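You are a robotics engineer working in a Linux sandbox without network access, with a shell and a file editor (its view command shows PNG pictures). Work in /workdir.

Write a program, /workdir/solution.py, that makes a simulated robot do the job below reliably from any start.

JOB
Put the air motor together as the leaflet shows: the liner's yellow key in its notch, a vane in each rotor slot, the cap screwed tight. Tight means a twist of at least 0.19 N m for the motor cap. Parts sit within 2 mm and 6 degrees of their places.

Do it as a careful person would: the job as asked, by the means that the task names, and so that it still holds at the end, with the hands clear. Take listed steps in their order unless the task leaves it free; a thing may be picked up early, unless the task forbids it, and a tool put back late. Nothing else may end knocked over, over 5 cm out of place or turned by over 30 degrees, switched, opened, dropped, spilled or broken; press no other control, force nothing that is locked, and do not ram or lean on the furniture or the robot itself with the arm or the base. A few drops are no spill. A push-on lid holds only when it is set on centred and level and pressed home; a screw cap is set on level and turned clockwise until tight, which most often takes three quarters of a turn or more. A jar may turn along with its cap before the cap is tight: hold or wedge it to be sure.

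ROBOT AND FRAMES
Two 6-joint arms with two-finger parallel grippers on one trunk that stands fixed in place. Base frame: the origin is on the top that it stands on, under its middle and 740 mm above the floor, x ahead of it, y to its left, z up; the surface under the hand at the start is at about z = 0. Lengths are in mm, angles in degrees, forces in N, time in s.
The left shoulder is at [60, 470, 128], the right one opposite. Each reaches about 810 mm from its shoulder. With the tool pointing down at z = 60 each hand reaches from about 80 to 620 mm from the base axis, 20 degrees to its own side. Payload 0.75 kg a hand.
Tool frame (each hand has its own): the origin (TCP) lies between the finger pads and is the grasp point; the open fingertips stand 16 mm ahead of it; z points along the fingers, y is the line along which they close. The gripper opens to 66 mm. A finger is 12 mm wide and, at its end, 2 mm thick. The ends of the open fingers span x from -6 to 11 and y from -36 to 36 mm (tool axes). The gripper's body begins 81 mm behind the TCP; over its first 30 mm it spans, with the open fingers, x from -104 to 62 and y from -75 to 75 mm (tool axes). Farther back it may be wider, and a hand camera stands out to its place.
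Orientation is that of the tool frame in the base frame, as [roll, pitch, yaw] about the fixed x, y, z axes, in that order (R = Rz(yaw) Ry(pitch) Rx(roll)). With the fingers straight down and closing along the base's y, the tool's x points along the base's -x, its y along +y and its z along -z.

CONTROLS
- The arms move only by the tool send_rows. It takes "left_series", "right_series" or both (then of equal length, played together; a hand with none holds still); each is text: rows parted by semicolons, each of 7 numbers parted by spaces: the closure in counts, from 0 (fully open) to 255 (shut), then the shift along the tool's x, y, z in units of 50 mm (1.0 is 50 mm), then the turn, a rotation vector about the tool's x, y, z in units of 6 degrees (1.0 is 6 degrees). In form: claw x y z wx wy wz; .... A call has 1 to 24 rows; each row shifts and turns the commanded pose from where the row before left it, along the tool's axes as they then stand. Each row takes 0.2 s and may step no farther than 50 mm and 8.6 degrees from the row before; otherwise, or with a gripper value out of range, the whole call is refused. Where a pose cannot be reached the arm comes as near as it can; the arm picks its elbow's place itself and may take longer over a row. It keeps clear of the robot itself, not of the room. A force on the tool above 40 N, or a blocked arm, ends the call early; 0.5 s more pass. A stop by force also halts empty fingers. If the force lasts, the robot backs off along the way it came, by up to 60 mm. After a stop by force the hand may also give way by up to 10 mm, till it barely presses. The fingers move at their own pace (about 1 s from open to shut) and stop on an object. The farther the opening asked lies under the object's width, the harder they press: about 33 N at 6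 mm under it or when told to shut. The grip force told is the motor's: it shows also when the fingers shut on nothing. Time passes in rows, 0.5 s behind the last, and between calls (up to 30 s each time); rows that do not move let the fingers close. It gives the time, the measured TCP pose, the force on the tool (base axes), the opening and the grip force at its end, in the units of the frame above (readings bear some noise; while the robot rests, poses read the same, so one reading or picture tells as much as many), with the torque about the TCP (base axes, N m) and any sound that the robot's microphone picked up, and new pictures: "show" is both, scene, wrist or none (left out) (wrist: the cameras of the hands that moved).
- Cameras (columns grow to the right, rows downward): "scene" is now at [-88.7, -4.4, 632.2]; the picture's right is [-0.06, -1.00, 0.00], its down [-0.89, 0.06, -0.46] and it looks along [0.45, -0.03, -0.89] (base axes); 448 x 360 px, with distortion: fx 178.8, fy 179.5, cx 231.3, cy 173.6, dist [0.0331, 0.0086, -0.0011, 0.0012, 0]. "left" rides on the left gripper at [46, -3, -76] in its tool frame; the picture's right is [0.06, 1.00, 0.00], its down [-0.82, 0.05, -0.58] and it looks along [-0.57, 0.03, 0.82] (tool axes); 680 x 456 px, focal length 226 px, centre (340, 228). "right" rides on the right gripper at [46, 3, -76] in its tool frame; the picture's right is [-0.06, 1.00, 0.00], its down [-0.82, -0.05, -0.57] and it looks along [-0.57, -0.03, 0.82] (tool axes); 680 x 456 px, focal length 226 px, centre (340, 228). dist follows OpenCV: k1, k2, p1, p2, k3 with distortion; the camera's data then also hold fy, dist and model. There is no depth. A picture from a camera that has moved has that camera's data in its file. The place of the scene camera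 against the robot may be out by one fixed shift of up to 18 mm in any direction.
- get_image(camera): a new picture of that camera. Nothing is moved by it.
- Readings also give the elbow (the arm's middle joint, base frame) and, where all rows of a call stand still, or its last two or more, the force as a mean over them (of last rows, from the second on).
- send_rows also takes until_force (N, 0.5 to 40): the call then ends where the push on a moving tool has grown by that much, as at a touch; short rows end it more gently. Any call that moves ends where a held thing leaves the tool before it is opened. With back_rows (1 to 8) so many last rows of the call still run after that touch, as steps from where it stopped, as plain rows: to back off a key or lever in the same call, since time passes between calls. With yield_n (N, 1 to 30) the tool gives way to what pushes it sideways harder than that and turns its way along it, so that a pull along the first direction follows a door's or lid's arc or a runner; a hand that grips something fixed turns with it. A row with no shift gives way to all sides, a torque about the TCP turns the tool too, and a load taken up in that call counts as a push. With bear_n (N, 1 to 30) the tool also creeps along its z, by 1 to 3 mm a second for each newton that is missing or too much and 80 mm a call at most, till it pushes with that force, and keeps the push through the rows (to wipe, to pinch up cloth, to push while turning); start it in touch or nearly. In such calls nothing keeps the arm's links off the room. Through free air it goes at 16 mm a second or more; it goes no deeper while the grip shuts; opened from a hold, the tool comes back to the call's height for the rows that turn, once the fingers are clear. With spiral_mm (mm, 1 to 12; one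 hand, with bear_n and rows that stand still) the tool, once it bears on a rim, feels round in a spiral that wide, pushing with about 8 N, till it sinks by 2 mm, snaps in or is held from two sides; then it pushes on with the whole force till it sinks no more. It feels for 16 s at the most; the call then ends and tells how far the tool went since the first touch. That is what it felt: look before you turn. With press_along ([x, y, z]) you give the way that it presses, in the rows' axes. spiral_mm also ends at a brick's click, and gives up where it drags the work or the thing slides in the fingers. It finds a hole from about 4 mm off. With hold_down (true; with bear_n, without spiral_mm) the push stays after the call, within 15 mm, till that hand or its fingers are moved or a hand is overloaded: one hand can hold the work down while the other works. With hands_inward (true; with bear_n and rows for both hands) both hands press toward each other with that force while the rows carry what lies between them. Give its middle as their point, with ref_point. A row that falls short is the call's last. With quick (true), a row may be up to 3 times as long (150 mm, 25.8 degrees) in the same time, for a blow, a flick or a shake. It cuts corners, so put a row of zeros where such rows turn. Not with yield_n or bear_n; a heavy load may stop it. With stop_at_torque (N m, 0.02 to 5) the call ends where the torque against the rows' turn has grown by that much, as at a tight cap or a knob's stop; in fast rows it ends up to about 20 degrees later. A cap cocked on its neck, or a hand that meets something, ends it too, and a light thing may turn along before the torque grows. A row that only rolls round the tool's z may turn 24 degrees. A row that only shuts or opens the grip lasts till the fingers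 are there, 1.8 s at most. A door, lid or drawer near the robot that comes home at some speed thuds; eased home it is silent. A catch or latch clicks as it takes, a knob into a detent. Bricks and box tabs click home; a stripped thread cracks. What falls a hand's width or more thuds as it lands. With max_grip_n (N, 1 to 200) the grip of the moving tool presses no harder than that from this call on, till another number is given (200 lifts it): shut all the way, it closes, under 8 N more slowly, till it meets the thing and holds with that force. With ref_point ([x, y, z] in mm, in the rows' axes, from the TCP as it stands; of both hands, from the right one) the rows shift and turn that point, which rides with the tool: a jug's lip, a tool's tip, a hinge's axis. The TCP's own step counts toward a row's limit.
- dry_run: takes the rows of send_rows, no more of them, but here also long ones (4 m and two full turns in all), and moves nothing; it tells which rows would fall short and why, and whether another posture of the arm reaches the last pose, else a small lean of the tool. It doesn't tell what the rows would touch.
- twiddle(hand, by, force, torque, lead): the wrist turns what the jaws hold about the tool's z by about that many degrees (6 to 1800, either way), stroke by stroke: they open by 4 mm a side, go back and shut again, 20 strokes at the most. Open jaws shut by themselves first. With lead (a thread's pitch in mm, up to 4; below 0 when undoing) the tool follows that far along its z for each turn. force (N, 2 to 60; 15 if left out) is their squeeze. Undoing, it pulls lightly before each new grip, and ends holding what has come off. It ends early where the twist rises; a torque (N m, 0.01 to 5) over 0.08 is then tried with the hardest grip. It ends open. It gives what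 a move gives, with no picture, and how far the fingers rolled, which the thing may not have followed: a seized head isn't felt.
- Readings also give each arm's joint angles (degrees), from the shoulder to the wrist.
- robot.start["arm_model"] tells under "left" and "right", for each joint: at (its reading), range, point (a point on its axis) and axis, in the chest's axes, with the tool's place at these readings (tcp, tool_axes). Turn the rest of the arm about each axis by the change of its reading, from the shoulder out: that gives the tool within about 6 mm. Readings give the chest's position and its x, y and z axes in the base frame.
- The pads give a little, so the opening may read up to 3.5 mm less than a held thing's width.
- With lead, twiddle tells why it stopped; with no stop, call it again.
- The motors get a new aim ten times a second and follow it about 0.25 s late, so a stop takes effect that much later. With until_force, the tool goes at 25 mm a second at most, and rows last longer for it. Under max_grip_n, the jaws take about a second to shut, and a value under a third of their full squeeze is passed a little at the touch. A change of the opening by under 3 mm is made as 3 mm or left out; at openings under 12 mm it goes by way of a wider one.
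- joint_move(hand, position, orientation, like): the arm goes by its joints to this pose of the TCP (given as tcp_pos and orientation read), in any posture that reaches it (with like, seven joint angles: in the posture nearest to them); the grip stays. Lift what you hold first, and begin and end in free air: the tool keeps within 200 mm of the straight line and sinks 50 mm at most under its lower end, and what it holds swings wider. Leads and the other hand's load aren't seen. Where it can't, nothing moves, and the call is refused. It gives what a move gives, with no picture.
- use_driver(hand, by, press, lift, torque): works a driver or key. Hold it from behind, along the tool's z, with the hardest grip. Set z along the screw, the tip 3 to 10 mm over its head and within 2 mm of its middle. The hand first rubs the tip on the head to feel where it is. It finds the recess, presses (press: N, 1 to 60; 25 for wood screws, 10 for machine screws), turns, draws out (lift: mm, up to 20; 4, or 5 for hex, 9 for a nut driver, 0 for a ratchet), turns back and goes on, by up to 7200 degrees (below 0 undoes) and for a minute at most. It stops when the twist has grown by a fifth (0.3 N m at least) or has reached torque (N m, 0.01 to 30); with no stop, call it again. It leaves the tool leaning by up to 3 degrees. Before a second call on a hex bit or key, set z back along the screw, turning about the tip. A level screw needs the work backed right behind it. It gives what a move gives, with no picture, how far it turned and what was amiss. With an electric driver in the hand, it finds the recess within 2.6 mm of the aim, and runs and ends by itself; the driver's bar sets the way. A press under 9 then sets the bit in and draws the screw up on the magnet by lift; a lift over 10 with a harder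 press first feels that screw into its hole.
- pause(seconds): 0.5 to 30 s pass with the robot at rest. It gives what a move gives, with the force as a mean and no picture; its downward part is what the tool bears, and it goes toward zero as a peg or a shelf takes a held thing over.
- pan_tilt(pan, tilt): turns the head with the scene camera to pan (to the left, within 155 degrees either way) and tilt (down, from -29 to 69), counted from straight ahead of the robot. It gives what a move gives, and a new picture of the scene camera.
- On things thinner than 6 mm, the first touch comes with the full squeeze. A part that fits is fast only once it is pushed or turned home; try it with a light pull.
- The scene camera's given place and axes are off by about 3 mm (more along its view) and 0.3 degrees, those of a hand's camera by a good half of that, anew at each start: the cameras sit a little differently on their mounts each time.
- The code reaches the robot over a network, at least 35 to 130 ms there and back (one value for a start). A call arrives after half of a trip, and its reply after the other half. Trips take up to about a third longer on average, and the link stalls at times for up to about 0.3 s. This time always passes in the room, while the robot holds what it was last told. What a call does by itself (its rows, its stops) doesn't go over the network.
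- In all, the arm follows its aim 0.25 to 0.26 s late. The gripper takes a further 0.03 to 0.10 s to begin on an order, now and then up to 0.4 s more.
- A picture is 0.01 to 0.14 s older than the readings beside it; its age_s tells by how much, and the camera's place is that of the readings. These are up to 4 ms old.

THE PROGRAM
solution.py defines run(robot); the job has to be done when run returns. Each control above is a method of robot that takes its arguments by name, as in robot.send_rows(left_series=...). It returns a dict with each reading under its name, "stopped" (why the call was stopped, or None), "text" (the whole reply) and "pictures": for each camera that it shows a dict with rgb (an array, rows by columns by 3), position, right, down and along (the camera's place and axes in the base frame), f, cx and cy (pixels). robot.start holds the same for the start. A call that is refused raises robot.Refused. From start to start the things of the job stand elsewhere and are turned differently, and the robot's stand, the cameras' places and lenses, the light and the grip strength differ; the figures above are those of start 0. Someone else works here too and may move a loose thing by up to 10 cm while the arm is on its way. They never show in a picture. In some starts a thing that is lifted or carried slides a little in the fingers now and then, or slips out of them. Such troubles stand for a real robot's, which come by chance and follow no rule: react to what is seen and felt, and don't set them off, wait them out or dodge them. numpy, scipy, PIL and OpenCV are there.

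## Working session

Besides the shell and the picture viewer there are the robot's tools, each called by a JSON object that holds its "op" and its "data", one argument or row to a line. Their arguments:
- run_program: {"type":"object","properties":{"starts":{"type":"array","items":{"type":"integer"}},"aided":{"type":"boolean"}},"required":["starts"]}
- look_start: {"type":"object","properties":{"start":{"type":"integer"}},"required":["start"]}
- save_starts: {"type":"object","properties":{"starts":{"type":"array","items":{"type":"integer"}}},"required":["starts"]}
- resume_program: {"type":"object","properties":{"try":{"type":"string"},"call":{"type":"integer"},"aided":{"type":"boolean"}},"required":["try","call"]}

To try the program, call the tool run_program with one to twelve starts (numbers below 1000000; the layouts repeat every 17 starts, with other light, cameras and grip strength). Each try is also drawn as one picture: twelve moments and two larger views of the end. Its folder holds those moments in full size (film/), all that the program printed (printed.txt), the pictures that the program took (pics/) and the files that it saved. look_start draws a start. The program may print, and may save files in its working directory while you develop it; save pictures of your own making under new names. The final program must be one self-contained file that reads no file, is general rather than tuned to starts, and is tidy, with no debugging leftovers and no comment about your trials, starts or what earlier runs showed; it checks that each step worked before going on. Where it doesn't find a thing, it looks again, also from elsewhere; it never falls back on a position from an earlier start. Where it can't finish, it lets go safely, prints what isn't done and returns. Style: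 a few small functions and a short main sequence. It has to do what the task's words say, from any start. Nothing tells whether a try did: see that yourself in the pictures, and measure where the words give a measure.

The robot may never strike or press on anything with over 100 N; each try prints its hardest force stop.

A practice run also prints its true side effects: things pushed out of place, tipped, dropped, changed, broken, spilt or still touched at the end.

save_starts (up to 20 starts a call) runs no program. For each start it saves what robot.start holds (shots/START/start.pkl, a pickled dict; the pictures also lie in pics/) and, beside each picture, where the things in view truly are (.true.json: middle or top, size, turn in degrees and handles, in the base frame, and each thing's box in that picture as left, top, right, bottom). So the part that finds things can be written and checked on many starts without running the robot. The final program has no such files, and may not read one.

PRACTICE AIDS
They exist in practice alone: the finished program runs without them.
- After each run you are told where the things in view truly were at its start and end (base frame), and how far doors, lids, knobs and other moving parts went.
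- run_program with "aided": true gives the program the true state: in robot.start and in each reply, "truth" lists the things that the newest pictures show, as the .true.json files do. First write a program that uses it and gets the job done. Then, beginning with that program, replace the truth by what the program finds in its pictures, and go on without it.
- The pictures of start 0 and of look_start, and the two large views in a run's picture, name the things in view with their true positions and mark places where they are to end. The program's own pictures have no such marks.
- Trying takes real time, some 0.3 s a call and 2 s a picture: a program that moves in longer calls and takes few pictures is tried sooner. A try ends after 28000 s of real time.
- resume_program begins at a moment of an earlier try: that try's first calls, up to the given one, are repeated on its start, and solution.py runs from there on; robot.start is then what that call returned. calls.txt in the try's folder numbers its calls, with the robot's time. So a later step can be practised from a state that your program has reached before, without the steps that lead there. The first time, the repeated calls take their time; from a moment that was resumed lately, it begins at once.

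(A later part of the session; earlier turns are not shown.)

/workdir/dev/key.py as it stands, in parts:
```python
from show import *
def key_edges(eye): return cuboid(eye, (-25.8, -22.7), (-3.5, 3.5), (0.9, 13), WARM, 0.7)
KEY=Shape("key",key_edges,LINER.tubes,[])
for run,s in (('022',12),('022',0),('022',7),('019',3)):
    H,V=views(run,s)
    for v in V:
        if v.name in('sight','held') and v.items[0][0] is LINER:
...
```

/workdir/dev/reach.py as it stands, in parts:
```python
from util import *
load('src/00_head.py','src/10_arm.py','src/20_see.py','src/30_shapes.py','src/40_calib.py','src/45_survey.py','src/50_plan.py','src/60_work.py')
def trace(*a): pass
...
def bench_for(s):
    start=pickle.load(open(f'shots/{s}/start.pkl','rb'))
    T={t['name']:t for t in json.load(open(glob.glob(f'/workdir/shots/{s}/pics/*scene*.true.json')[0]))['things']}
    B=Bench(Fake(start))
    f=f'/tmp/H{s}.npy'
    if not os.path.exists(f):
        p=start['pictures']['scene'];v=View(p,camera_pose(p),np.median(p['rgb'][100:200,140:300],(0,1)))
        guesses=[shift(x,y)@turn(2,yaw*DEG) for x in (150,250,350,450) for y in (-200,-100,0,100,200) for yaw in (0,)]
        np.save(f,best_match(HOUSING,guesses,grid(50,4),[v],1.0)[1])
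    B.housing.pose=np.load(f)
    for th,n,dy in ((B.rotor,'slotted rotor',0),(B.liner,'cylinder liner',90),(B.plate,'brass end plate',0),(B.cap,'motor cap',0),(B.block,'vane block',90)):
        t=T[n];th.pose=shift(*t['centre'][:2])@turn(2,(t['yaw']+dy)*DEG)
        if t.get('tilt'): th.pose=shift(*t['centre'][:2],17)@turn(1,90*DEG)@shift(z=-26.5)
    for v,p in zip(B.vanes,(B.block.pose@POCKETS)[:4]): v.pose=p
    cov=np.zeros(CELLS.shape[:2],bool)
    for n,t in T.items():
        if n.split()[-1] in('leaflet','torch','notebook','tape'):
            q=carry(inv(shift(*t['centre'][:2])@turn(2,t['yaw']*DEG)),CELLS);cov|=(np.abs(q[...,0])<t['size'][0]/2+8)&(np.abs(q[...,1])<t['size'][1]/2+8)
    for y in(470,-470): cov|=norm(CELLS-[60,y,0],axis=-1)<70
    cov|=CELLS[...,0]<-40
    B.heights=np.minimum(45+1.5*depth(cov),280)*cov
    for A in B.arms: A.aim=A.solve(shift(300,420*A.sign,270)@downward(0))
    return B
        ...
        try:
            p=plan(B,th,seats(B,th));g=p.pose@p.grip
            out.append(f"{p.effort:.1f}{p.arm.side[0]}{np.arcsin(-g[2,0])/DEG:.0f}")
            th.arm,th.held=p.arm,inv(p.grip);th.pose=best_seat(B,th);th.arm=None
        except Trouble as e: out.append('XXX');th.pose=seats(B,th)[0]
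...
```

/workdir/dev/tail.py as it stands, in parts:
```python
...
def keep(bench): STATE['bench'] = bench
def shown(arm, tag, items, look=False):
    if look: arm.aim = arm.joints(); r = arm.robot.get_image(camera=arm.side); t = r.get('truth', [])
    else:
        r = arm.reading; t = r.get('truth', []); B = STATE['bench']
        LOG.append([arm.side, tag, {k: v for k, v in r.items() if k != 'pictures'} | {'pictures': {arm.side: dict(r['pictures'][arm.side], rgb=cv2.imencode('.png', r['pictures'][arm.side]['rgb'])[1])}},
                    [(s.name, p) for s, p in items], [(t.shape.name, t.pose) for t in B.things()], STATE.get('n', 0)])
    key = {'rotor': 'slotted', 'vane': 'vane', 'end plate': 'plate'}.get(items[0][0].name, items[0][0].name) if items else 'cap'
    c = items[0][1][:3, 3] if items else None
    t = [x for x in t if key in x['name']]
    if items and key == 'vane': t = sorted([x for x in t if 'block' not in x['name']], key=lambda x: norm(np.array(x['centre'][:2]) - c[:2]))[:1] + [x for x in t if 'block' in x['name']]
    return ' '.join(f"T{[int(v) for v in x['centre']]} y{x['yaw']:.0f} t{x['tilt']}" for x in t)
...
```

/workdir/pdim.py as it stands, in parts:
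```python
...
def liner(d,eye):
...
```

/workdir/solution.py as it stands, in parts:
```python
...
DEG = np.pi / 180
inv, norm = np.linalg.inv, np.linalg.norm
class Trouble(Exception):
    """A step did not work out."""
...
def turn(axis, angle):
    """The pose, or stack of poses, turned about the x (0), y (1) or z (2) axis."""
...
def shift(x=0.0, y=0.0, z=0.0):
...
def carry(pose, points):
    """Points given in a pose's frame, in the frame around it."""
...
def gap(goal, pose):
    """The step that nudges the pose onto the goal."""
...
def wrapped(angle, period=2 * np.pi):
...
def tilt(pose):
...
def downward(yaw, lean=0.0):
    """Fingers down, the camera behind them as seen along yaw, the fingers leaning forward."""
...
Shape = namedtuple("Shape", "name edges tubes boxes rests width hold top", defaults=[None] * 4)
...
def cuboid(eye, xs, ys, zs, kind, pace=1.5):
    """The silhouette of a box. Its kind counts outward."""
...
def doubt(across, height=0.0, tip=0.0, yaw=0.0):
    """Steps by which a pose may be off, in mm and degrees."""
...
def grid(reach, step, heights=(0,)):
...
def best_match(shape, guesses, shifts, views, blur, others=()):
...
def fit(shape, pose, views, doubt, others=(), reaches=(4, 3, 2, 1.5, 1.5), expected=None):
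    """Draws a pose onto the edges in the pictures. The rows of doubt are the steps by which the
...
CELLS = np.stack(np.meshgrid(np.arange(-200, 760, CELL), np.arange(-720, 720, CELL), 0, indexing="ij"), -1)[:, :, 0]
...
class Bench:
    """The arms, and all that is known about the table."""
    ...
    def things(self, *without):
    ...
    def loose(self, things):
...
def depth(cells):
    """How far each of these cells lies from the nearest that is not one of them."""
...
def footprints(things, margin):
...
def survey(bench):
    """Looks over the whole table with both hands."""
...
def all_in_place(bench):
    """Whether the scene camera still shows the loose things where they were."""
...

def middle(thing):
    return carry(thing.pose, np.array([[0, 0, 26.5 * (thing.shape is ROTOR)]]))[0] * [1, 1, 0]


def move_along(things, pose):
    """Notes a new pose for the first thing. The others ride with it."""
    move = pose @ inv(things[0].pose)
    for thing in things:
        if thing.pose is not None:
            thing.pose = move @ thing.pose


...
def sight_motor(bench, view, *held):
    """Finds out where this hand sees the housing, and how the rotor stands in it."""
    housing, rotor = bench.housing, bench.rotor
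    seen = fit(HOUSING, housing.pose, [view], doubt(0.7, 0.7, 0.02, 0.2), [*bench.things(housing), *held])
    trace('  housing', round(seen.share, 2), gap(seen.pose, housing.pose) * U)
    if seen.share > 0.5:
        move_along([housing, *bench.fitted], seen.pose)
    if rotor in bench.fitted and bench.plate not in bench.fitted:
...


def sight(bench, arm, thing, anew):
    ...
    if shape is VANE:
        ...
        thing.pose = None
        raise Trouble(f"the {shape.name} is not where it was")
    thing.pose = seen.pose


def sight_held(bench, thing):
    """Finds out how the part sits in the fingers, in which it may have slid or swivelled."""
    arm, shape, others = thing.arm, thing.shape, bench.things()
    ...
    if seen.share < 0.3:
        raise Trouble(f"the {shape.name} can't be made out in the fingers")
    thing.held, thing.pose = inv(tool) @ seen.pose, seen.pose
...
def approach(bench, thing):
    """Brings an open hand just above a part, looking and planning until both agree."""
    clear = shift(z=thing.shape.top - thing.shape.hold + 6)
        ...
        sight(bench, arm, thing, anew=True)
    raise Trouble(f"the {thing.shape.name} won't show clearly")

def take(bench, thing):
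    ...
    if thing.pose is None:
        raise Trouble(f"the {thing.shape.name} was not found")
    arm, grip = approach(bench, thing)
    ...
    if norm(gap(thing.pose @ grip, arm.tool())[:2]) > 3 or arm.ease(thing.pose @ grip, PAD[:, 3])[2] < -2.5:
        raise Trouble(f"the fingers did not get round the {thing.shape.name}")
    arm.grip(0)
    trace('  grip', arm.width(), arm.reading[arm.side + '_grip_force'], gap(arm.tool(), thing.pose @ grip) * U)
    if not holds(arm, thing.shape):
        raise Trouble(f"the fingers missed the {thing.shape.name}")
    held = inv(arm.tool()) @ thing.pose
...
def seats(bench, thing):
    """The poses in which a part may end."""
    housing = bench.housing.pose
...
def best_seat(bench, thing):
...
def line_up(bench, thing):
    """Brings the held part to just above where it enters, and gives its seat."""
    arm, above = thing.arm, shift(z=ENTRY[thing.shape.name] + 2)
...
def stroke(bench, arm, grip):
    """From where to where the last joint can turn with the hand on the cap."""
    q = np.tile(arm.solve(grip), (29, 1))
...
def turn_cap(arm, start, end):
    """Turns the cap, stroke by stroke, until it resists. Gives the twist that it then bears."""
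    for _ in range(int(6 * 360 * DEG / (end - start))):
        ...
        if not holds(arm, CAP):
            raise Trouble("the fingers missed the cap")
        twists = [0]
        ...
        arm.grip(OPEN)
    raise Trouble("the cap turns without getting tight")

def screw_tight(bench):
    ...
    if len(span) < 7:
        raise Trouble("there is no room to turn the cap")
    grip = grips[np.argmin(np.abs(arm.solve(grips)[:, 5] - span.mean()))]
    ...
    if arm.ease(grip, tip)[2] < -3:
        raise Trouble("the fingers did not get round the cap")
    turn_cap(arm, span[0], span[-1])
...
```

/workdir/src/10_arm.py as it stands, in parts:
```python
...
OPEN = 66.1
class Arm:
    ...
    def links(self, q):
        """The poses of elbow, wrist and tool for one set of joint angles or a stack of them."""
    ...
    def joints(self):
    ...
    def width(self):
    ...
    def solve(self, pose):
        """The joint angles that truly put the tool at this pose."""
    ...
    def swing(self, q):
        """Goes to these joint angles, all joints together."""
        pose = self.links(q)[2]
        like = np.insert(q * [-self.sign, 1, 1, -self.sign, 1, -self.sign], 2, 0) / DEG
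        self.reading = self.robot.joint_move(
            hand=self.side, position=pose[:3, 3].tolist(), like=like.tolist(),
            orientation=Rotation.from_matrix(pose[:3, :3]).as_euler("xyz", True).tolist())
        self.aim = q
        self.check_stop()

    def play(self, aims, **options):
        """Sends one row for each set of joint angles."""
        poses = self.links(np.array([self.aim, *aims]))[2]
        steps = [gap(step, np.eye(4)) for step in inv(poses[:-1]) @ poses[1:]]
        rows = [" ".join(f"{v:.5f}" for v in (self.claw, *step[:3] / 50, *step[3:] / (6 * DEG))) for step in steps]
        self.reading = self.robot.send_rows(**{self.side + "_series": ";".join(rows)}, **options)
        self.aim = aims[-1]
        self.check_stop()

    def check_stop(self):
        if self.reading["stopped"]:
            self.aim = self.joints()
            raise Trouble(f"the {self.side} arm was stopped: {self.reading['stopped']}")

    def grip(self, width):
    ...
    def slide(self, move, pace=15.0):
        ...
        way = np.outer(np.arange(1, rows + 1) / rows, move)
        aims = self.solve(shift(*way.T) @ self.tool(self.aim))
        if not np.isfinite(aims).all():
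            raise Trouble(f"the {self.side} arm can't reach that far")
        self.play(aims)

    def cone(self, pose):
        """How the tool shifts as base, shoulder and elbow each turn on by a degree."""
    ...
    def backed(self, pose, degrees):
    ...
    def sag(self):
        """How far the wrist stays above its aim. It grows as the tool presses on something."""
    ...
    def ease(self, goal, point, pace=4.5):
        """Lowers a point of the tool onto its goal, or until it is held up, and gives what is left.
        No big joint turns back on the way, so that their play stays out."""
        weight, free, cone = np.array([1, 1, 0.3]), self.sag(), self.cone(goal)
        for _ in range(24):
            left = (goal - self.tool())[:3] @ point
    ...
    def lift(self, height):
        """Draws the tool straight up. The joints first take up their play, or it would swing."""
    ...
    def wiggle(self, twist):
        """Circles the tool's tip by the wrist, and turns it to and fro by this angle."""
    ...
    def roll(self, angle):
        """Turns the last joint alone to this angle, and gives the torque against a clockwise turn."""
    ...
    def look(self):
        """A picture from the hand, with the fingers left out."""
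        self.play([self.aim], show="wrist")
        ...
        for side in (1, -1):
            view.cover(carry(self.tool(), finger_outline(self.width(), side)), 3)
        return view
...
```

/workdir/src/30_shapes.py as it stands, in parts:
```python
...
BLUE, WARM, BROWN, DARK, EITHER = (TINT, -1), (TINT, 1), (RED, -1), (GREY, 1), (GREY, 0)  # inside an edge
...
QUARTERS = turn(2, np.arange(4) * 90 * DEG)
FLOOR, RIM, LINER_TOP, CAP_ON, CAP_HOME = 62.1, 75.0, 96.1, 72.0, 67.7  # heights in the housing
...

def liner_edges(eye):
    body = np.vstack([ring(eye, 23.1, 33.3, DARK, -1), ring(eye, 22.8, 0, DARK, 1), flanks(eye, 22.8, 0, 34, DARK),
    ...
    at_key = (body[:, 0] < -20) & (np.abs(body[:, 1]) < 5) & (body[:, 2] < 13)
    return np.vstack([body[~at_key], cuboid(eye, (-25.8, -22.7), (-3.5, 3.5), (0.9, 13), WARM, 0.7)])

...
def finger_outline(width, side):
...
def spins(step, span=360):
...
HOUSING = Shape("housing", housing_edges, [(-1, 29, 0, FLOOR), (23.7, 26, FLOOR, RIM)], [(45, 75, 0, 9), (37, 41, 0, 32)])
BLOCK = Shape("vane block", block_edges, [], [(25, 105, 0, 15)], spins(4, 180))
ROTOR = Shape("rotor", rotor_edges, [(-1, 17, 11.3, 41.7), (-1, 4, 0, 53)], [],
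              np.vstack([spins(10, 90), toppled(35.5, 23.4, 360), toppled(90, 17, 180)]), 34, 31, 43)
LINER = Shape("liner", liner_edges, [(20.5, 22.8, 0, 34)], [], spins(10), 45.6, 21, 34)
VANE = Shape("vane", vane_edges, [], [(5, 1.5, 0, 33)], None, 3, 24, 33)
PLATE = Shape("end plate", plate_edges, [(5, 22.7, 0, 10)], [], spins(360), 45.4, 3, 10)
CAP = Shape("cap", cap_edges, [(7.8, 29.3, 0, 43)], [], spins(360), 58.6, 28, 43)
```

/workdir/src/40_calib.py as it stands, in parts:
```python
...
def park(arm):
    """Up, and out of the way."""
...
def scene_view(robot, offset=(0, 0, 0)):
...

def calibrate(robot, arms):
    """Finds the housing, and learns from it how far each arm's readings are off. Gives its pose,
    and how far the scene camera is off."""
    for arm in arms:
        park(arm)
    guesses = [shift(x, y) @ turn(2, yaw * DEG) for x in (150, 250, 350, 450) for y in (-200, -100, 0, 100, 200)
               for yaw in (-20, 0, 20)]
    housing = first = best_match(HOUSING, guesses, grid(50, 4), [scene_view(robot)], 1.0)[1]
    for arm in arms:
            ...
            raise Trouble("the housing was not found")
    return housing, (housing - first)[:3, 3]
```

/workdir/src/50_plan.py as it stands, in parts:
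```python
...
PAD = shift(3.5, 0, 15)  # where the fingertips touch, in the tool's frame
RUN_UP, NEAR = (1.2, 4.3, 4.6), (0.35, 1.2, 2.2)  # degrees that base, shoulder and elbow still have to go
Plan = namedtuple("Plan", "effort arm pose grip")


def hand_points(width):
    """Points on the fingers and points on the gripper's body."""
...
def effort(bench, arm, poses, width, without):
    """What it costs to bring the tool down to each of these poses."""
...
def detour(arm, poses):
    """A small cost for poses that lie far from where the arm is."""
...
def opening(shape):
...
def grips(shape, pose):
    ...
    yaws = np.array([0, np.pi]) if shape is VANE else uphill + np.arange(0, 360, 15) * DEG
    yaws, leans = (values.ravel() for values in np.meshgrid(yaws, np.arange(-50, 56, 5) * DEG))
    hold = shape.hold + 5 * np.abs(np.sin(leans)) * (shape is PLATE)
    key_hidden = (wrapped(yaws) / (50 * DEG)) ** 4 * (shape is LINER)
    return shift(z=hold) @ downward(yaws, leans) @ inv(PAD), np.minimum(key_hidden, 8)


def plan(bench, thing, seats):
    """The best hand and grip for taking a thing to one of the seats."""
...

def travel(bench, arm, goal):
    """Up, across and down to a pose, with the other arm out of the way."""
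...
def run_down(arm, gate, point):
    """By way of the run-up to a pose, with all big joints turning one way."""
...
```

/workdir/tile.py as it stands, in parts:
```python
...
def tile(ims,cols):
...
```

View /workdir/view/a.png

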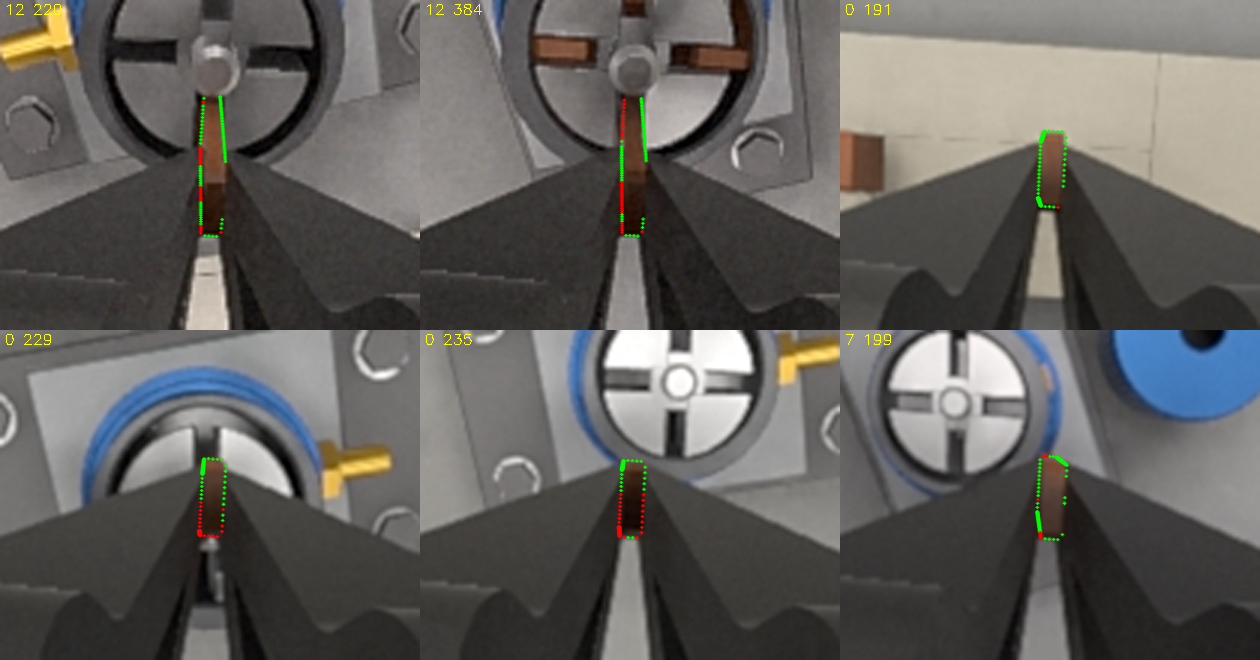

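```bash
cd /workdir; cp -r src /tmp/src_022; python3 - <<'E'
import re
def sub(f,a,b):
    s=open(f).read(); assert s.count(a)==1,(f,a,s.count(a)); open(f,'w').write(s.replace(a,b))
# arm
sub('src/10_arm.py','''        self.reading = self.robot.joint_move(
            hand=self.side, position=pose[:3, 3].tolist(), like=like.tolist(),
            orientation=Rotation.from_matrix(pose[:3, :3]).as_euler("xyz", True).tolist())
        self.aim = q
        self.check_stop()
''','''        self.send(self.robot.joint_move, q, hand=self.side, position=pose[:3, 3].tolist(), like=like.tolist(),
                  orientation=Rotation.from_matrix(pose[:3, :3]).as_euler("xyz", True).tolist())
''')
sub('src/10_arm.py','''        pose = self.links(q)[2]
        like =''','''        pose = self.links(self.reachable(q))[2]
        like =''')
sub('src/10_arm.py','''        poses = self.links(np.array([self.aim, *aims]))[2]
''','''        poses = self.links(self.reachable(np.array([self.aim, *aims])))[2]
''')
sub('src/10_arm.py','''        self.reading = self.robot.send_rows(**{self.side + "_series": ";".join(rows)}, **options)
        self.aim = aims[-1]
        self.check_stop()

    def check_stop(self):
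        if self.reading["stopped"]:
            self.aim = self.joints()
            raise Trouble(f"the {self.side} arm was stopped: {self.reading['stopped']}")
''','''        self.send(self.robot.send_rows, aims[-1], **{self.side + "_series": ";".join(rows)}, **options)

    def reachable(self, q):
        if not np.isfinite(q).all():
            raise Trouble(f"the {self.side} arm can't reach that far")
        return q

    def send(self, control, aim, **arguments):
        try:
            self.reading, self.aim = control(**arguments), aim
        except self.robot.Refused as refusal:
            raise Trouble(f"the {self.side} arm refused a move: {refusal}") from None
        if self.reading["stopped"]:
            self.aim = self.joints()
            raise Trouble(f"the {self.side} arm was stopped: {self.reading['stopped']}")
''')
sub('src/10_arm.py','''        aims = self.solve(shift(*way.T) @ self.tool(self.aim))
        if not np.isfinite(aims).all():
            raise Trouble(f"the {self.side} arm can't reach that far")
        self.play(aims)
''','''        self.play(self.solve(shift(*way.T) @ self.tool(self.aim)))
''')
sub('src/10_arm.py','''        weight, free, cone = np.array([1, 1, 0.3]), self.sag(), self.cone(goal)
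''','''        weight, free, cone = np.array([1, 1, 0.3]), self.sag(), self.reachable(self.cone(goal))
''')
sub('src/10_arm.py','''        """A picture from the hand, with the fingers left out."""''','''        """A picture from the hand, with the fingers left out but for the slit between them."""''')
sub('src/10_arm.py','finger_outline(self.width(), side)','finger_outline(max(self.width(), 9), side)')
# shapes
sub('src/30_shapes.py','''def liner_edges(eye):''','''def key_edges(eye):
    return cuboid(eye, (-25.8, -22.7), (-3.5, 3.5), (0.9, 13), WARM, 0.7)


def liner_edges(eye):''')
sub('src/30_shapes.py','''cuboid(eye, (-25.8, -22.7), (-3.5, 3.5), (0.9, 13), WARM, 0.7)])''','key_edges(eye)])')
sub('src/30_shapes.py','''VANE = Shape(''','''KEY = Shape("key", key_edges, LINER.tubes, [])
VANE = Shape(''')
# plan
sub('src/50_plan.py','''    key_hidden = (wrapped(yaws) / (50 * DEG)) ** 4 * (shape is LINER)
    return shift(z=hold) @ downward(yaws, leans) @ inv(PAD), np.minimum(key_hidden, 8)
''','''    hidden = np.minimum((wrapped(yaws) / (55 * DEG)) ** 4, 12) * (shape is LINER) + (leans < -7 * DEG) * (shape is VANE)
    return shift(z=hold) @ downward(yaws, leans) @ inv(PAD), hidden
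''')
s=open('src/50_plan.py').read()
a=s.index('def plan(');b=s.index('def travel(')
s=s[:a]+'''def plan(bench, thing, start, goals):
    """The best hand and grip for taking a thing from a start to one of the poses that goals(start) gives."""
    best = Plan(np.inf, None, start, None)
    flipped = [start @ shift(z=53) @ turn(0, np.pi)] if thing.shape is ROTOR else []
    for arm in bench.arms:
        for pose in [start, *flipped]:
            options, cost = grips(thing.shape, pose)
            cost = cost + effort(bench, arm, pose @ options, opening(thing.shape), [thing]) + detour(arm, pose @ options)
            for k in np.argsort(cost)[:150]:
                if cost[k] < best.effort:
                    total = cost[k] + goal_effort(bench, arm, thing, goals(pose) @ options[k]).min()
                    if total < best.effort:
                        best = Plan(total, arm, pose, options[k])
    return best


def goal_effort(bench, arm, thing, poses):
    return effort(bench, arm, poses, thing.shape.width + 10, [thing, *bench.fitted])


def best_goal(bench, thing, goals):
    """The one of these poses to which the held part is brought most easily."""
    tools = goals @ inv(thing.held)
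    costs = goal_effort(bench, thing.arm, thing, tools) + detour(thing.arm, tools)
    if np.isinf(costs.min()):
        raise Trouble(f"the {thing.shape.name} can't be put down as it is held")
    return goals[costs.argmin()]


def stopovers(bench, thing, goals):
    """Moves across the table to roomy spots from which the part is more easily taken to its goals."""
    room, moves = depth(~footprints(bench.things(thing), 0) & (bench.heights == 0)) * HANDY, []
    for _ in range(4):
        spot = CELLS[np.unravel_index(room.argmax(), room.shape)]
        room[norm(CELLS - spot, axis=-1) < 120] = 0
        moves.extend(shift(*spot) @ spins(30) @ shift(*-middle(thing)))
    efforts = np.array([plan(bench, thing, move @ thing.pose, goals).effort for move in moves])
    trace(' stopovers', efforts.reshape(4, -1).min(1), np.array(moves)[::12] @ [*middle(thing), 1])
    return np.array(moves)[efforts <= efforts.min() + 2]


'''+s[b:]
s=s.replace('''Plan = namedtuple''','''AWKWARD = 10  # an effort above which a part is first moved to a better spot
HANDY = (np.abs(norm(np.abs(CELLS) - [60, 470, 0], axis=-1) - 370) < 110) & (np.abs(CELLS[..., 1]) < 400) & (CELLS[..., 0] > 130)
Plan = namedtuple''')
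s=s.replace('''def hand_points(''','''def middle(thing):
    return carry(thing.pose, np.array([[0, 0, 26.5 * (thing.shape is ROTOR)]]))[0] * [1, 1, 0]


def hand_points(''')
open('src/50_plan.py','w').write(s)
E
cat > src/60_work.py <<'E'
# ------------------------------------------------------------------ close looks

def move_along(things, pose):
    """Notes a new pose for the first thing. The others ride with it."""
    move = pose @ inv(things[0].pose)
    for thing in things:
        if thing.pose is not None:
            thing.pose = move @ thing.pose


def sight_block(bench, view, reach):
    block, others = bench.block, bench.things(bench.block)
    guess = best_match(BLOCK, block.pose @ turn(2, np.array([-3, 0, 3]) * DEG), grid(reach, 1.5), [view], 1.5, others)[1]
    seen = fit(BLOCK, guess, [view], doubt(3, 1.5, 0.1, 3), others)
    trace('  block', round(seen.share, 2), gap(seen.pose, block.pose) * U)
    if seen.share > 0.6:
        move_along(bench.loose([block, *bench.vanes]), seen.pose)


def sight_motor(bench, view, *held):
    """Finds out where this hand sees the housing, and how the rotor stands in it."""
    housing, rotor = bench.housing, bench.rotor
    seen = fit(HOUSING, housing.pose, [view], doubt(0.7, 0.7, 0.02, 0.2), [*bench.things(housing), *held])
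    trace('  housing', round(seen.share, 2), gap(seen.pose, housing.pose) * U)
    if seen.share > 0.5:
        move_along([housing, *bench.fitted], seen.pose)
    if rotor in bench.fitted and bench.plate not in bench.fitted:
        others = [*bench.things(rotor), *held]
        guess = best_match(ROTOR, rotor.pose @ turn(2, np.arange(-20, 21, 4) * DEG), grid(1, 1), [view], 1.2, others)[1]
        seen = fit(ROTOR, guess, [view], doubt(0.7, 0.3, 0.1, 5), others)
        trace('  rotor', round(seen.share, 2), gap(seen.pose, rotor.pose) * U)
        if seen.share > 0.45:
            move_along([rotor, *(vane for vane in bench.vanes if vane in bench.fitted)], seen.pose)


def keyed(pose, view, others):
    """The liner's pose, turned to where its yellow key shows, if it does."""
    score, turned = best_match(KEY, pose @ spins(3), grid(1, 1), [view], 1.0, others)
    return turned if score > 0.6 else pose


def sight(bench, arm, thing, anew):
    """Takes a close look at a loose part. Anew, it may lie in any way."""
    view, shape, others = arm.look(), thing.shape, bench.things(thing)
    if shape is VANE:
        sight_block(bench, view, 12 if anew else 3)
        guess = best_match(VANE, [thing.pose], grid(6 if anew else 2, 0.5), [view], 1.2, others)[1]
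        seen = fit(VANE, guess, [view], doubt(1, 0.4, 0.5, 0.5), others)
    else:
        guesses = [thing.pose, *(shift(*middle(thing)) @ shape.rests if anew else [])]
        guess = best_match(shape, guesses, grid(22 if anew else 4, 2), [view], 2.0, others)[1]
        guess = keyed(guess, view, others) if shape is LINER else guess
        seen = fit(shape, guess, [view], doubt(3, 1, 3 if tilt(guess) > 0.2 else 0.3, 8), others)
    trace('  sight', shape.name, round(seen.share, 2), gap(seen.pose, thing.pose) * U, 'tilt', round(tilt(seen.pose) / DEG), shown(arm, 'sight', [(shape, seen.pose)]))
    if seen.share < 0.45:
        thing.misses.append(middle(thing))
        thing.pose = None
        raise Trouble(f"the {shape.name} is not where it was")
    thing.pose = seen.pose


def sight_held(bench, thing):
    """Finds out how the part sits in the fingers, in which it may have slid or swivelled."""
    arm, shape, others = thing.arm, thing.shape, bench.things()
    view, tool = arm.look(), arm.tool()
    if not holds(arm, shape):
        raise Trouble(f"the {shape.name} has slipped out")
    steps = [0.5, 0.5, 1.5, 0.6 * DEG, 3 * DEG, 0.3 * DEG] if shape is VANE else [1.5, 0.5, 1.5, 0.6 * DEG, 3 * DEG, 2 * DEG]
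    spread = np.diag(steps) @ np.kron(np.eye(2), tool[:3, :3].T)
    seen = fit(shape, tool @ thing.held, [view], spread, others)
    if shape is not VANE:
        slips = tool @ PAD @ turn(1, np.arange(-24, 25, 4) * DEG) @ inv(PAD) @ thing.held
        guess = best_match(shape, slips, grid(8, 1)[:, [0, 2, 1]] @ tool[:3, :3].T, [view], 1.5, others)[1]
        slipped = fit(shape, guess, [view], spread, others)
        seen = slipped if slipped.share > seen.share + 0.08 else seen
    trace('  held', shape.name, round(seen.share, 2), gap(inv(tool) @ seen.pose, thing.held) * U, 'w', arm.width(), shown(arm, 'held', [(shape, seen.pose)]))
    if shape is not VANE and seen.share < 0.3:
        raise Trouble(f"the {shape.name} can't be made out in the fingers")
    thing.held, thing.pose = inv(tool) @ seen.pose, seen.pose
    return view


def check_seated(bench, arm, thing, tolerance):
    """Looks whether a part that was let go shows in its seat. If not, it counts as loose again."""
    view, heights = arm.look(), np.arange(-2, 16, 0.5)
    sight_motor(bench, view)
    score, pose = best_match(thing.shape, [thing.pose], grid(0.7, 0.7, heights), [view], 1.0, bench.things(thing))
    trace(' done', thing.shape.name, round(score, 2), 'height', round(pose[2, 3] - thing.pose[2, 3], 1), shown(arm, 'done', [(thing.shape, thing.pose)]))
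    if score < 0.2 or pose[2, 3] > thing.pose[2, 3] + tolerance:
        bench.fitted.remove(thing)
        thing.pose = pose if score >= 0.2 else None
        raise Trouble(f"the {thing.shape.name} is not in its seat")


# ------------------------------------------------------------------ taking a part

def holds(arm, shape):
    return arm.claw == 255 and max(shape.width - 4.5, 0.9) < arm.width() < shape.width + 2


def find(bench, thing):
    if thing.pose is None or not all_in_place(bench):
        survey(bench)
    if thing.pose is None:
        raise Trouble(f"the {thing.shape.name} was not found")


def approach(bench, thing, goals):
    """Brings an open hand just above a part, looking and planning until both agree."""
    clear, limit = shift(z=thing.shape.top - thing.shape.hold + 6), 1e6
    for looks in range(5):
        cost, arm, thing.pose, grip = plan(bench, thing, thing.pose, goals)
        if cost > limit:
            raise Trouble(f"the {thing.shape.name} is hard to get at")
        limit, stand = max(cost + 3, AWKWARD), arm.backed(clear @ thing.pose @ grip, RUN_UP)
        trace(' plan', thing.shape.name, round(cost, 2), arm.side, 'lean', round(np.arcsin(stand[2, 0]) / -DEG), 'q', arm.solve(thing.pose @ grip) / DEG)
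        if looks and norm(gap(stand, arm.tool(arm.aim)) * [1, 1, 0.3, 40, 40, 40]) < 12:
            run_down(arm, clear @ thing.pose @ grip, PAD[:, 3])
            return arm, grip
        arm.grip(opening(thing.shape))
        travel(bench, arm, stand)
        sight(bench, arm, thing, anew=True)
    raise Trouble(f"the {thing.shape.name} won't show clearly")


def take(bench, thing, goals):
    arm, grip = approach(bench, thing, goals)
    sight(bench, arm, thing, anew=False)
    if norm(gap(thing.pose @ grip, arm.tool())[:2]) > 3 or arm.ease(thing.pose @ grip, PAD[:, 3])[2] < -2.5:
        raise Trouble(f"the fingers did not get round the {thing.shape.name}")
    arm.grip(0)
    trace('  grip', arm.width(), arm.reading[arm.side + '_grip_force'], gap(arm.tool(), thing.pose @ grip) * U)
    if not holds(arm, thing.shape):
        raise Trouble(f"the fingers missed the {thing.shape.name}")
    held = inv(arm.tool()) @ thing.pose
    off_middle = carry(held, np.array([[0, 0, thing.shape.hold]]))[0, 1]
    thing.arm, thing.held, thing.taken_from = arm, shift(y=-off_middle) @ held, thing.pose
    arm.lift(28)
    view = sight_held(bench, thing)
    if thing.shape is VANE:
        sight_block(bench, view, 9)


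# ------------------------------------------------------------------ putting a part

ENTRY = {"rotor": 9.8, "liner": 33.5, "vane": 33.4, "end plate": 9.2, "cap": 34}  # how far above its seat a part enters
RELEASE = {"rotor": 0, "liner": 0, "vane": 14, "end plate": 0, "cap": -1}  # and how far above it the fingers open


def seats(bench, thing):
    """The poses in which a part may end."""
    housing = bench.housing.pose
    if thing.shape is ROTOR:  # slots aslant to the arm that brings the vanes, so that it can lean along each
        bearing = np.arctan2(*(housing[:2, 3] - bench.arms[0].shoulder[:2])[::-1])
        slants = turn(2, bearing + np.array([38, 45, 52]) * DEG)[:, None] @ QUARTERS
        return shift(*housing[:3, 3] + [0, 0, FLOOR - 9.8]) @ slants.reshape(-1, 4, 4)
    if thing.shape is LINER:
        return housing @ shift(z=FLOOR) @ spins(360)
    if thing.shape is VANE:
        return bench.rotor.pose @ QUARTERS[bench.vanes.index(thing)] @ shift(11.9, 0, 9.8) @ spins(180)
    if thing.shape is PLATE:
        return shift(*(bench.rotor.pose - housing)[:2, 3]) @ housing @ shift(z=LINER_TOP) @ spins(15)
    return housing @ shift(z=CAP_ON) @ spins(15)


def line_up(bench, thing):
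    """Brings the held part to just above where it enters, and gives its seat."""
    arm, above = thing.arm, shift(z=ENTRY[thing.shape.name] + 2)
    for _ in range(3):
        travel(bench, arm, arm.backed(above @ best_goal(bench, thing, seats(bench, thing)) @ inv(thing.held), RUN_UP))
        sight_motor(bench, sight_held(bench, thing), thing)
        seat = best_goal(bench, thing, seats(bench, thing))
        run_down(arm, above @ seat @ inv(thing.held), thing.held[:, 3])
        sight_held(bench, thing)
        miss = gap(above @ seat, thing.pose)
        trace('  gate', miss * U, 'q', arm.joints() / DEG)
        if norm(miss[:2]) < 1.3 and norm(miss[3:]) < 2.5 * DEG:
            break
    return seat


def lower(thing, pose):
    """Eases the held part down to a pose, with a wiggle where it catches, and stops pressing there."""
    arm, lag = thing.arm, thing.arm.aim - thing.arm.joints()
    for wiggles in range(3):
        if wiggles:
            trace('  WIGGLE', shown(arm, 'wiggle', [(thing.shape, pose)], look=True))
            arm.wiggle(8 * DEG)
        if arm.ease(pose @ inv(thing.held), thing.held[:, 3])[2] > -3:
            return arm.play([arm.joints() + lag])
    raise Trouble(f"the {thing.shape.name} does not go in")


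def let_go(thing, pose):
    arm, thing.arm, thing.pose = thing.arm, None, pose
    arm.grip(min(thing.shape.width + 12, OPEN))
    arm.lift(34)


def set_down(bench, thing, pose):
    arm, gate = thing.arm, shift(z=16) @ pose
    travel(bench, arm, arm.backed(gate @ inv(thing.held), RUN_UP))
    sight_held(bench, thing)
    run_down(arm, gate @ inv(thing.held), thing.held[:, 3])
    lower(thing, pose)
    let_go(thing, pose)
    park(arm)


def install(bench, thing):
    """Takes a part to its seat, by way of a better spot if it lies awkwardly."""
    def goals(_):
        return seats(bench, thing)

    if thing.arm is None:
        find(bench, thing)
        if thing.shape is not VANE and plan(bench, thing, thing.pose, goals).effort > AWKWARD:
            moves = stopovers(bench, thing, goals)
            take(bench, thing, lambda pose: moves @ pose)
            set_down(bench, thing, best_goal(bench, thing, moves @ thing.taken_from))
        take(bench, thing, goals)
    arm, seat = thing.arm, line_up(bench, thing)
    lower(thing, shift(z=RELEASE[thing.shape.name]) @ seat)
    let_go(thing, seat)
    bench.fitted.append(thing)
    check_seated(bench, arm, thing, np.inf if thing.shape is VANE else 5)
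    park(arm)


# ------------------------------------------------------------------ screwing the cap

def stroke(bench, arm, grip):
    """From where to where the last joint can turn with the hand on the cap."""
    q = np.tile(arm.solve(grip), (29, 1))
    q[:, 5] = np.linspace(-140, 140, 29) * DEG
    free = np.isfinite(effort(bench, arm, arm.tool(q), OPEN, bench.fitted))
    span = max((list(run) for able, run in groupby(range(29), free.item) if able), key=len, default=[])
    return q[span, 5]


def turn_cap(arm, start, end):
    """Turns the cap, stroke by stroke, until it resists. Gives the twist that it then bears."""
    for _ in range(int(6 * 360 * DEG / (end - start))):
        idle = abs(arm.roll(start))
        arm.grip(0)
        if not holds(arm, CAP):
            raise Trouble("the fingers missed the cap")
        twists = [0]
        while arm.aim[5] < end:
            twists.append(arm.roll(arm.aim[5] + (20 if twists[-1] < 0.1 else 5) * DEG) - idle)
            if min(twists[-2:]) > 0.3 or min(twists[-12:]) > 0.22:
                trace('  tight', _, round(idle, 2), np.array(twists))
                return min(twists[-2:])
        trace('  stroke', _, round(idle, 2), np.array(twists), arm.tool()[:3, 3])
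        arm.grip(OPEN)
    raise Trouble("the cap turns without getting tight")


def screw_tight(bench, cap):
    if cap not in bench.fitted:
        install(bench, cap)
    tip = np.array([0, 0, 15, 1])
    arm = min(bench.arms, key=lambda arm: norm(arm.shoulder[:2] - bench.housing.pose[:2, 3]))
    grips = seats(bench, cap)[0] @ shift(z=CAP.hold) @ downward(np.arange(0, 360, 15) * DEG) @ shift(z=-tip[2])
    span = stroke(bench, arm, grips[0])
    trace(' screw', arm.side, span[[0, -1]] / DEG, arm.solve(grips[0]) / DEG)
    if len(span) < 7:
        raise Trouble("there is no room to turn the cap")
    grip = grips[np.argmin(np.abs(arm.solve(grips)[:, 5] - span.mean()))]
    arm.grip(OPEN)
    travel(bench, arm, arm.backed(shift(z=21) @ grip, RUN_UP))
    run_down(arm, shift(z=21) @ grip, tip)
    if arm.ease(grip, tip)[2] < -3:
        raise Trouble("the fingers did not get round the cap")
    turn_cap(arm, span[0], span[-1])
    arm.grip(OPEN)
    arm.lift(40)
    cap.pose = shift(z=CAP_HOME - CAP_ON) @ seats(bench, cap)[0]
    check_seated(bench, arm, cap, 5)
    park(arm)


# ------------------------------------------------------------------ the job

def withdraw(bench):
    """Both hands up and clear, with a part that is still held, or else with open fingers."""
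    for arm in bench.arms:
        held = [thing for thing in bench.parts if thing.arm is arm]
        if not held and arm.claw == 255:
            arm.grip(min(arm.width() + 14, OPEN))
        if arm.tool()[2, 3] < 160:
            arm.lift(35)
        park(arm)
        for thing in held:
            if not holds(arm, thing.shape):
                thing.arm = thing.pose = None


def insist(bench, step, *arguments, tries=6):
    """Whether a step worked out. After a trouble the hands draw back and try it again."""
    for attempt in range(tries):
        try:
            if attempt:
                withdraw(bench)
            step(bench, *arguments)
            return True
        except Trouble as trouble:
            print(f"Trouble: {trouble}.")
            trace('TROUBLE', trouble)
    return False


def stand_back(bench):
    """Puts a part that is still held back where it was, and leaves the hands clear."""
    withdraw(bench)
    for thing in bench.parts:
        if thing.arm is not None:
            set_down(bench, thing, thing.taken_from)


def run(robot):
    bench = Bench(robot)
    keep(bench)
    steps = [("find the housing", calibrate), *((f"fit the {part.shape.name}", install, part) for part in bench.parts),
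             ("screw the cap tight", screw_tight, bench.cap)]
    while steps and insist(bench, *steps[0][1:]):
        steps.pop(0)
    insist(bench, stand_back, tries=2)
    print("Not done: " + ", ".join(step[0] for step in steps) + "." if steps else "The air motor is together and its cap is tight.")
E
python3 - <<'E'
def sub(f,a,b):
    s=open(f).read(); assert s.count(a)==1,(f,a,s.count(a)); open(f,'w').write(s.replace(a,b))
sub('/workdir/src/40_calib.py','''def calibrate(robot, arms):
    """Finds the housing, and learns from it how far each arm's readings are off. Gives its pose,
    and how far the scene camera is off."""
    for arm in arms:
        park(arm)
''','''def calibrate(bench):
    """Finds the housing, and learns from it how far each arm's readings and the scene camera are off."""
    arms = bench.arms
    for arm in arms:
        park(arm)
        arm.sightings = []
''')
sub('/workdir/src/40_calib.py','scene_view(robot)], 1.0)','scene_view(bench.robot)], 1.0)')
sub('/workdir/src/40_calib.py','''    return housing, (housing - first)[:3, 3]''','''    bench.housing.pose, bench.scene_offset = housing, (housing - first)[:3, 3]''')
s=open('/workdir/dev/tail.py').read()
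s=s.replace("    if look: arm.aim = arm.joints(); r = arm.robot.get_image(camera=arm.side); t = r.get('truth', [])\n    else:\n        r = arm.reading;","    if True:\n        r = arm.robot.get_image(camera=arm.side) if look else arm.reading;")
open('/workdir/dev/tail.py','w').write(s)
s=open('/workdir/dev/reach.py').read()
s=s.replace("p=plan(B,th,seats(B,th));g=p.pose@p.grip","goals=lambda _:seats(B,th);p=plan(B,th,th.pose,goals)\n            if p.effort>AWKWARD:\n                mv=stopovers(B,th,goals);p=plan(B,th,th.pose,lambda q:mv@q);th.arm,th.held=p.arm,inv(p.grip);th.pose=best_goal(B,th,mv@p.pose);th.arm=None;out.append(f'[relay {p.effort:.1f}{p.arm.side[0]} {middle(th)}]');p=plan(B,th,th.pose,goals)\n            g=p.pose@p.grip").replace("best_seat(B,th)","best_goal(B,th,seats(B,th))")
open('/workdir/dev/reach.py','w').write(s)
E
cd /workdir; cat > dev/build.sh <<'E'
#!/bin/bash
# build.sh dev|final
cd /workdir
python3 - "$1" <<'P'
import glob,sys,re
s='\n\n'.join(open(f).read().rstrip('\n')+'\n' for f in sorted(glob.glob('src/*.py')))
if sys.argv[1]=='dev': s+=open('dev/tail.py').read()
else: s=''.join(l for l in s.splitlines(True) if not re.match(r'\s*(trace|keep)\(',l))
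compile(s,'solution.py','exec');open('solution.py','w').write(s);print(len(s.splitlines()),'lines')
P
E
chmod +x dev/build.sh; dev/build.sh dev; python3 dev/reach.py
```

```text
1301 lines
0 [342. -52.] 0.5r0 1.1r10 2.5l20 2.6l20 3.3l25 1.8l15 0.5r0 0.6r0 1.1
1 [338.  52.] 0.5l0 1.8l-10 0.6l0 0.7l0 0.6l0 0.6l0 1.7r15 1.7r15 0.9
2 [286.   0.] 1.1r10 1.2r0 2.2l10 0.7l0 0.7l0 0.8l5 0.6r5 0.6r5 0.6
3 [286.  -4.] 0.6l0 2.7l10 0.7l5 0.7l5 0.6l0 0.6l0 0.5r0 0.5r0 0.4
4 [ 190. -100.] 0.5r0 0.7r0 1.1r0 1.5l15 2.0l15 2.1l20 0.6r0 1.9r0 1.0
5 [186.  52.] 0.5l0 0.8r5 1.2l10 0.7l0 0.7l0 0.7l0 0.6l5 1.4l-10 0.5
6 [286. -44.] 0.9l10 2.2r-10 1.1l10 1.3l10 1.6l15 1.8l15 0.5r0 0.5r0 0.9
7 [342. -56.] 1.8l15 1.2r0 1.4r10 2.2l15 3.7l25 2.9l20 0.5r0 0.9r10 1.1
8 [142.   0.] 0.5l0 1.2r0 0.7l0 1.7l0 0.7l-5 1.6l0 0.5r0 0.5r0 0.5
9 [246.   0.] 0.6r0 0.8l0 0.6l0 0.6l0 0.6l0 0.6l0 0.5r0 0.5r0 0.5
10 [230.   0.] 0.5l0 1.7l0 0.7l0 0.7l0 0.7l0 0.7l0 0.7l-5 0.5r0 0.5
11 [234.  48.] 0.5l0 1.3r10 0.7l0 0.7l0 0.7l0 0.8l0 0.8r10 0.8l5 0.7
12 [238.   0.] 0.5l0 4.6l0 0.6l0 0.6l0 0.6l0 0.6l0 0.5r0 0.5r0 0.4
13 [338.  48.] 0.5l0 1.2l10 0.7l5 0.6l0 0.6l0 0.6l0 1.6r15 1.6r15 0.7
14 [242.  56.] 0.5l0 2.9r25 0.8l5 0.7l0 0.7l0 0.7l0 0.9r10 0.9r10 0.7
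15 [242. -96.] 1.0r10 0.7r5 4.8r-25 2.4r15 3.5l25 2.0l15 0.8r0 0.5r0 1.0Traceback (most recent call last):
    m, n = a.shape[-2:]
    ^^^^
ValueError: not enough values to unpack (expected 2, got 0)

During handling of the above exception, another exception occurred:

Traceback (most recent call last):
  File "/workdir/dev/reach.py", line 35, in <module>
    mv=stopovers(B,th,goals);p=plan(B,th,th.pose,lambda q:mv@q);th.arm,th.held=p.arm,inv(p.grip);th.pose=best_goal(B,th,mv@p.pose);th.arm=None;out.append(f'[relay {p.effort:.1f}{p.arm.side[0]} {middle(th)}]');p=plan(B,th,th.pose,goals)
                                                                                     ~~~^^^^^^^^
numpy.linalg.LinAlgError: 0-dimensional array given. Array must be at least two-dimensional
```

```bash
cd /workdir; cat > /tmp/t.py <<'E'
import sys;sys.path.insert(0,'dev')
import reach;from reach import *
reach.trace=print
B=bench_for(16);th=B.rotor;goals=lambda _:seats(B,th)
print(th.pose)
for A in B.arms:
    o,c=grips(ROTOR,th.pose);e=effort(B,A,th.pose@o,54,[th]);k=np.argsort(e)[:4];print(A.side,e[k],[(np.round((th.pose@o[i])[:3,2],2)) for i in k])
mv=stopovers(B,th,goals);print(len(mv))
th.pose=shift(330,-200,17)@turn(2,50*DEG)@turn(1,90*DEG)@shift(z=-26.5);B.liner.pose=B.cap.pose=None
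for A in B.arms:
    o,c=grips(ROTOR,th.pose);e=effort(B,A,th.pose@o,54,[th]);k=np.argsort(e)[:30];print(A.side,e[k],[goal_effort(B,A,th,goals(0)@o[i]).min().round(1) for i in k])
E
python3 /tmp/t.py
```

```text
[[  0.    0.    1.  358.5]
 [  0.    1.    0.  -35. ]
 [ -1.    0.    0.   17. ]
 [  0.    0.    0.    1. ]]
left [inf inf inf inf] [array([-0.64, -0.  , -0.77]), array([-0.64,  0.2 , -0.74]), array([-0.64,  0.38, -0.66]), array([-0.64,  0.54, -0.54])]
right [inf inf inf inf] [array([-0.64, -0.  , -0.77]), array([-0.64,  0.2 , -0.74]), array([-0.64,  0.38, -0.66]), array([-0.64,  0.54, -0.54])]
 stopovers [7.06 7.15 7.22 7.27] [[ 132.  212.    0.    1.]
 [ 312.  396.    0.    1.]
 [ 132. -216.    0.    1.]
 [ 144.   92.    0.    1.]]
48
left [inf inf inf inf inf inf inf inf inf inf inf inf inf inf inf inf inf inf inf inf inf inf inf inf inf inf inf inf inf inf] [np.float64(4.2), np.float64(4.2), np.float64(4.3), np.float64(inf), np.float64(4.3), np.float64(4.2), np.float64(4.2), np.float64(4.2), np.float64(4.3), np.float64(inf), np.float64(4.3), np.float64(4.2), np.float64(4.2), np.float64(4.2), np.float64(4.3), np.float64(inf), np.float64(4.3), np.float64(4.2), np.float64(4.2), np.float64(4.2), np.float64(4.3), np.float64(inf), np.float64(4.3), np.float64(4.2), np.float64(3.5), np.float64(3.5), np.float64(3.6), np.float64(3.8), np.float64(3.6), np.float64(3.5)]
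right [inf inf inf inf inf inf inf inf inf inf inf inf inf inf inf inf inf inf inf inf inf inf inf inf inf inf inf inf inf inf] [np.float64(4.1), np.float64(4.1), np.float64(4.1), np.float64(4.1), np.float64(4.1), np.float64(4.1), np.float64(4.1), np.float64(4.1), np.float64(4.1), np.float64(4.1), np.float64(4.1), np.float64(4.1), np.float64(4.1), np.float64(4.1), np.float64(4.1), np.float64(4.1), np.float64(4.1), np.float64(4.1), np.float64(4.1), np.float64(4.1), np.float64(4.1), np.float64(4.1), np.float64(4.1), np.float64(4.1), np.float64(3.3), np.float64(3.3), np.float64(3.3), np.float64(3.3), np.float64(3.3), np.float64(3.3)]
```

```bash
cd /workdir; python3 - <<'E'
def sub(f,a,b):
    s=open(f).read(); assert s.count(a)==1,(f,a,s.count(a)); open(f,'w').write(s.replace(a,b))
sub('src/50_plan.py','np.arange(-50, 56, 5) * DEG))','np.arange(-90, 91, 5) * DEG))')
sub('src/50_plan.py','''    hold = shape.hold + 5 * np.abs(np.sin(leans)) * (shape is PLATE)
''','''    deeper = 8 * np.abs(np.sin(leans)) * (shape is ROTOR)
    hold = shape.hold + deeper * np.cos(leans) + 5 * np.abs(np.sin(leans)) * (shape is PLATE)
''')
sub('src/50_plan.py','downward(yaws, leans) @ inv(PAD), hidden','downward(yaws, leans) @ shift(z=deeper) @ inv(PAD), hidden')
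sub('src/60_work.py','''    clear, limit = shift(z=thing.shape.top - thing.shape.hold + 6), 1e6
    for looks in range(5):
''','''    limit = 1e6
    for looks in range(5):
        clear = shift(z=thing.shape.top - thing.shape.hold + (20 if tilt(thing.pose) > 0.2 else 6))
''')
E
dev/build.sh dev; python3 dev/reach.py | tail -2
```

```text
1303 lines
15 [242. -96.] 1.0r10 0.7r5 4.8r-25 2.4r15 3.5l25 2.0l15 0.8r0 0.5r0 0.9
16 [294. -96.] [relay 0.7r [ 132. -216.    0.]] 8.8l50 0.6r0 4.8l30 3.6l25 3.8l25 2.6l20 0.5r0 0.5r0 6.3
```

```bash
cd /workdir; sed -i 's/efforts <= efforts.min() + 2\]/efforts <= efforts.min() + 0.7]/' src/50_plan.py; dev/build.sh dev
```

```text
1303 lines
```

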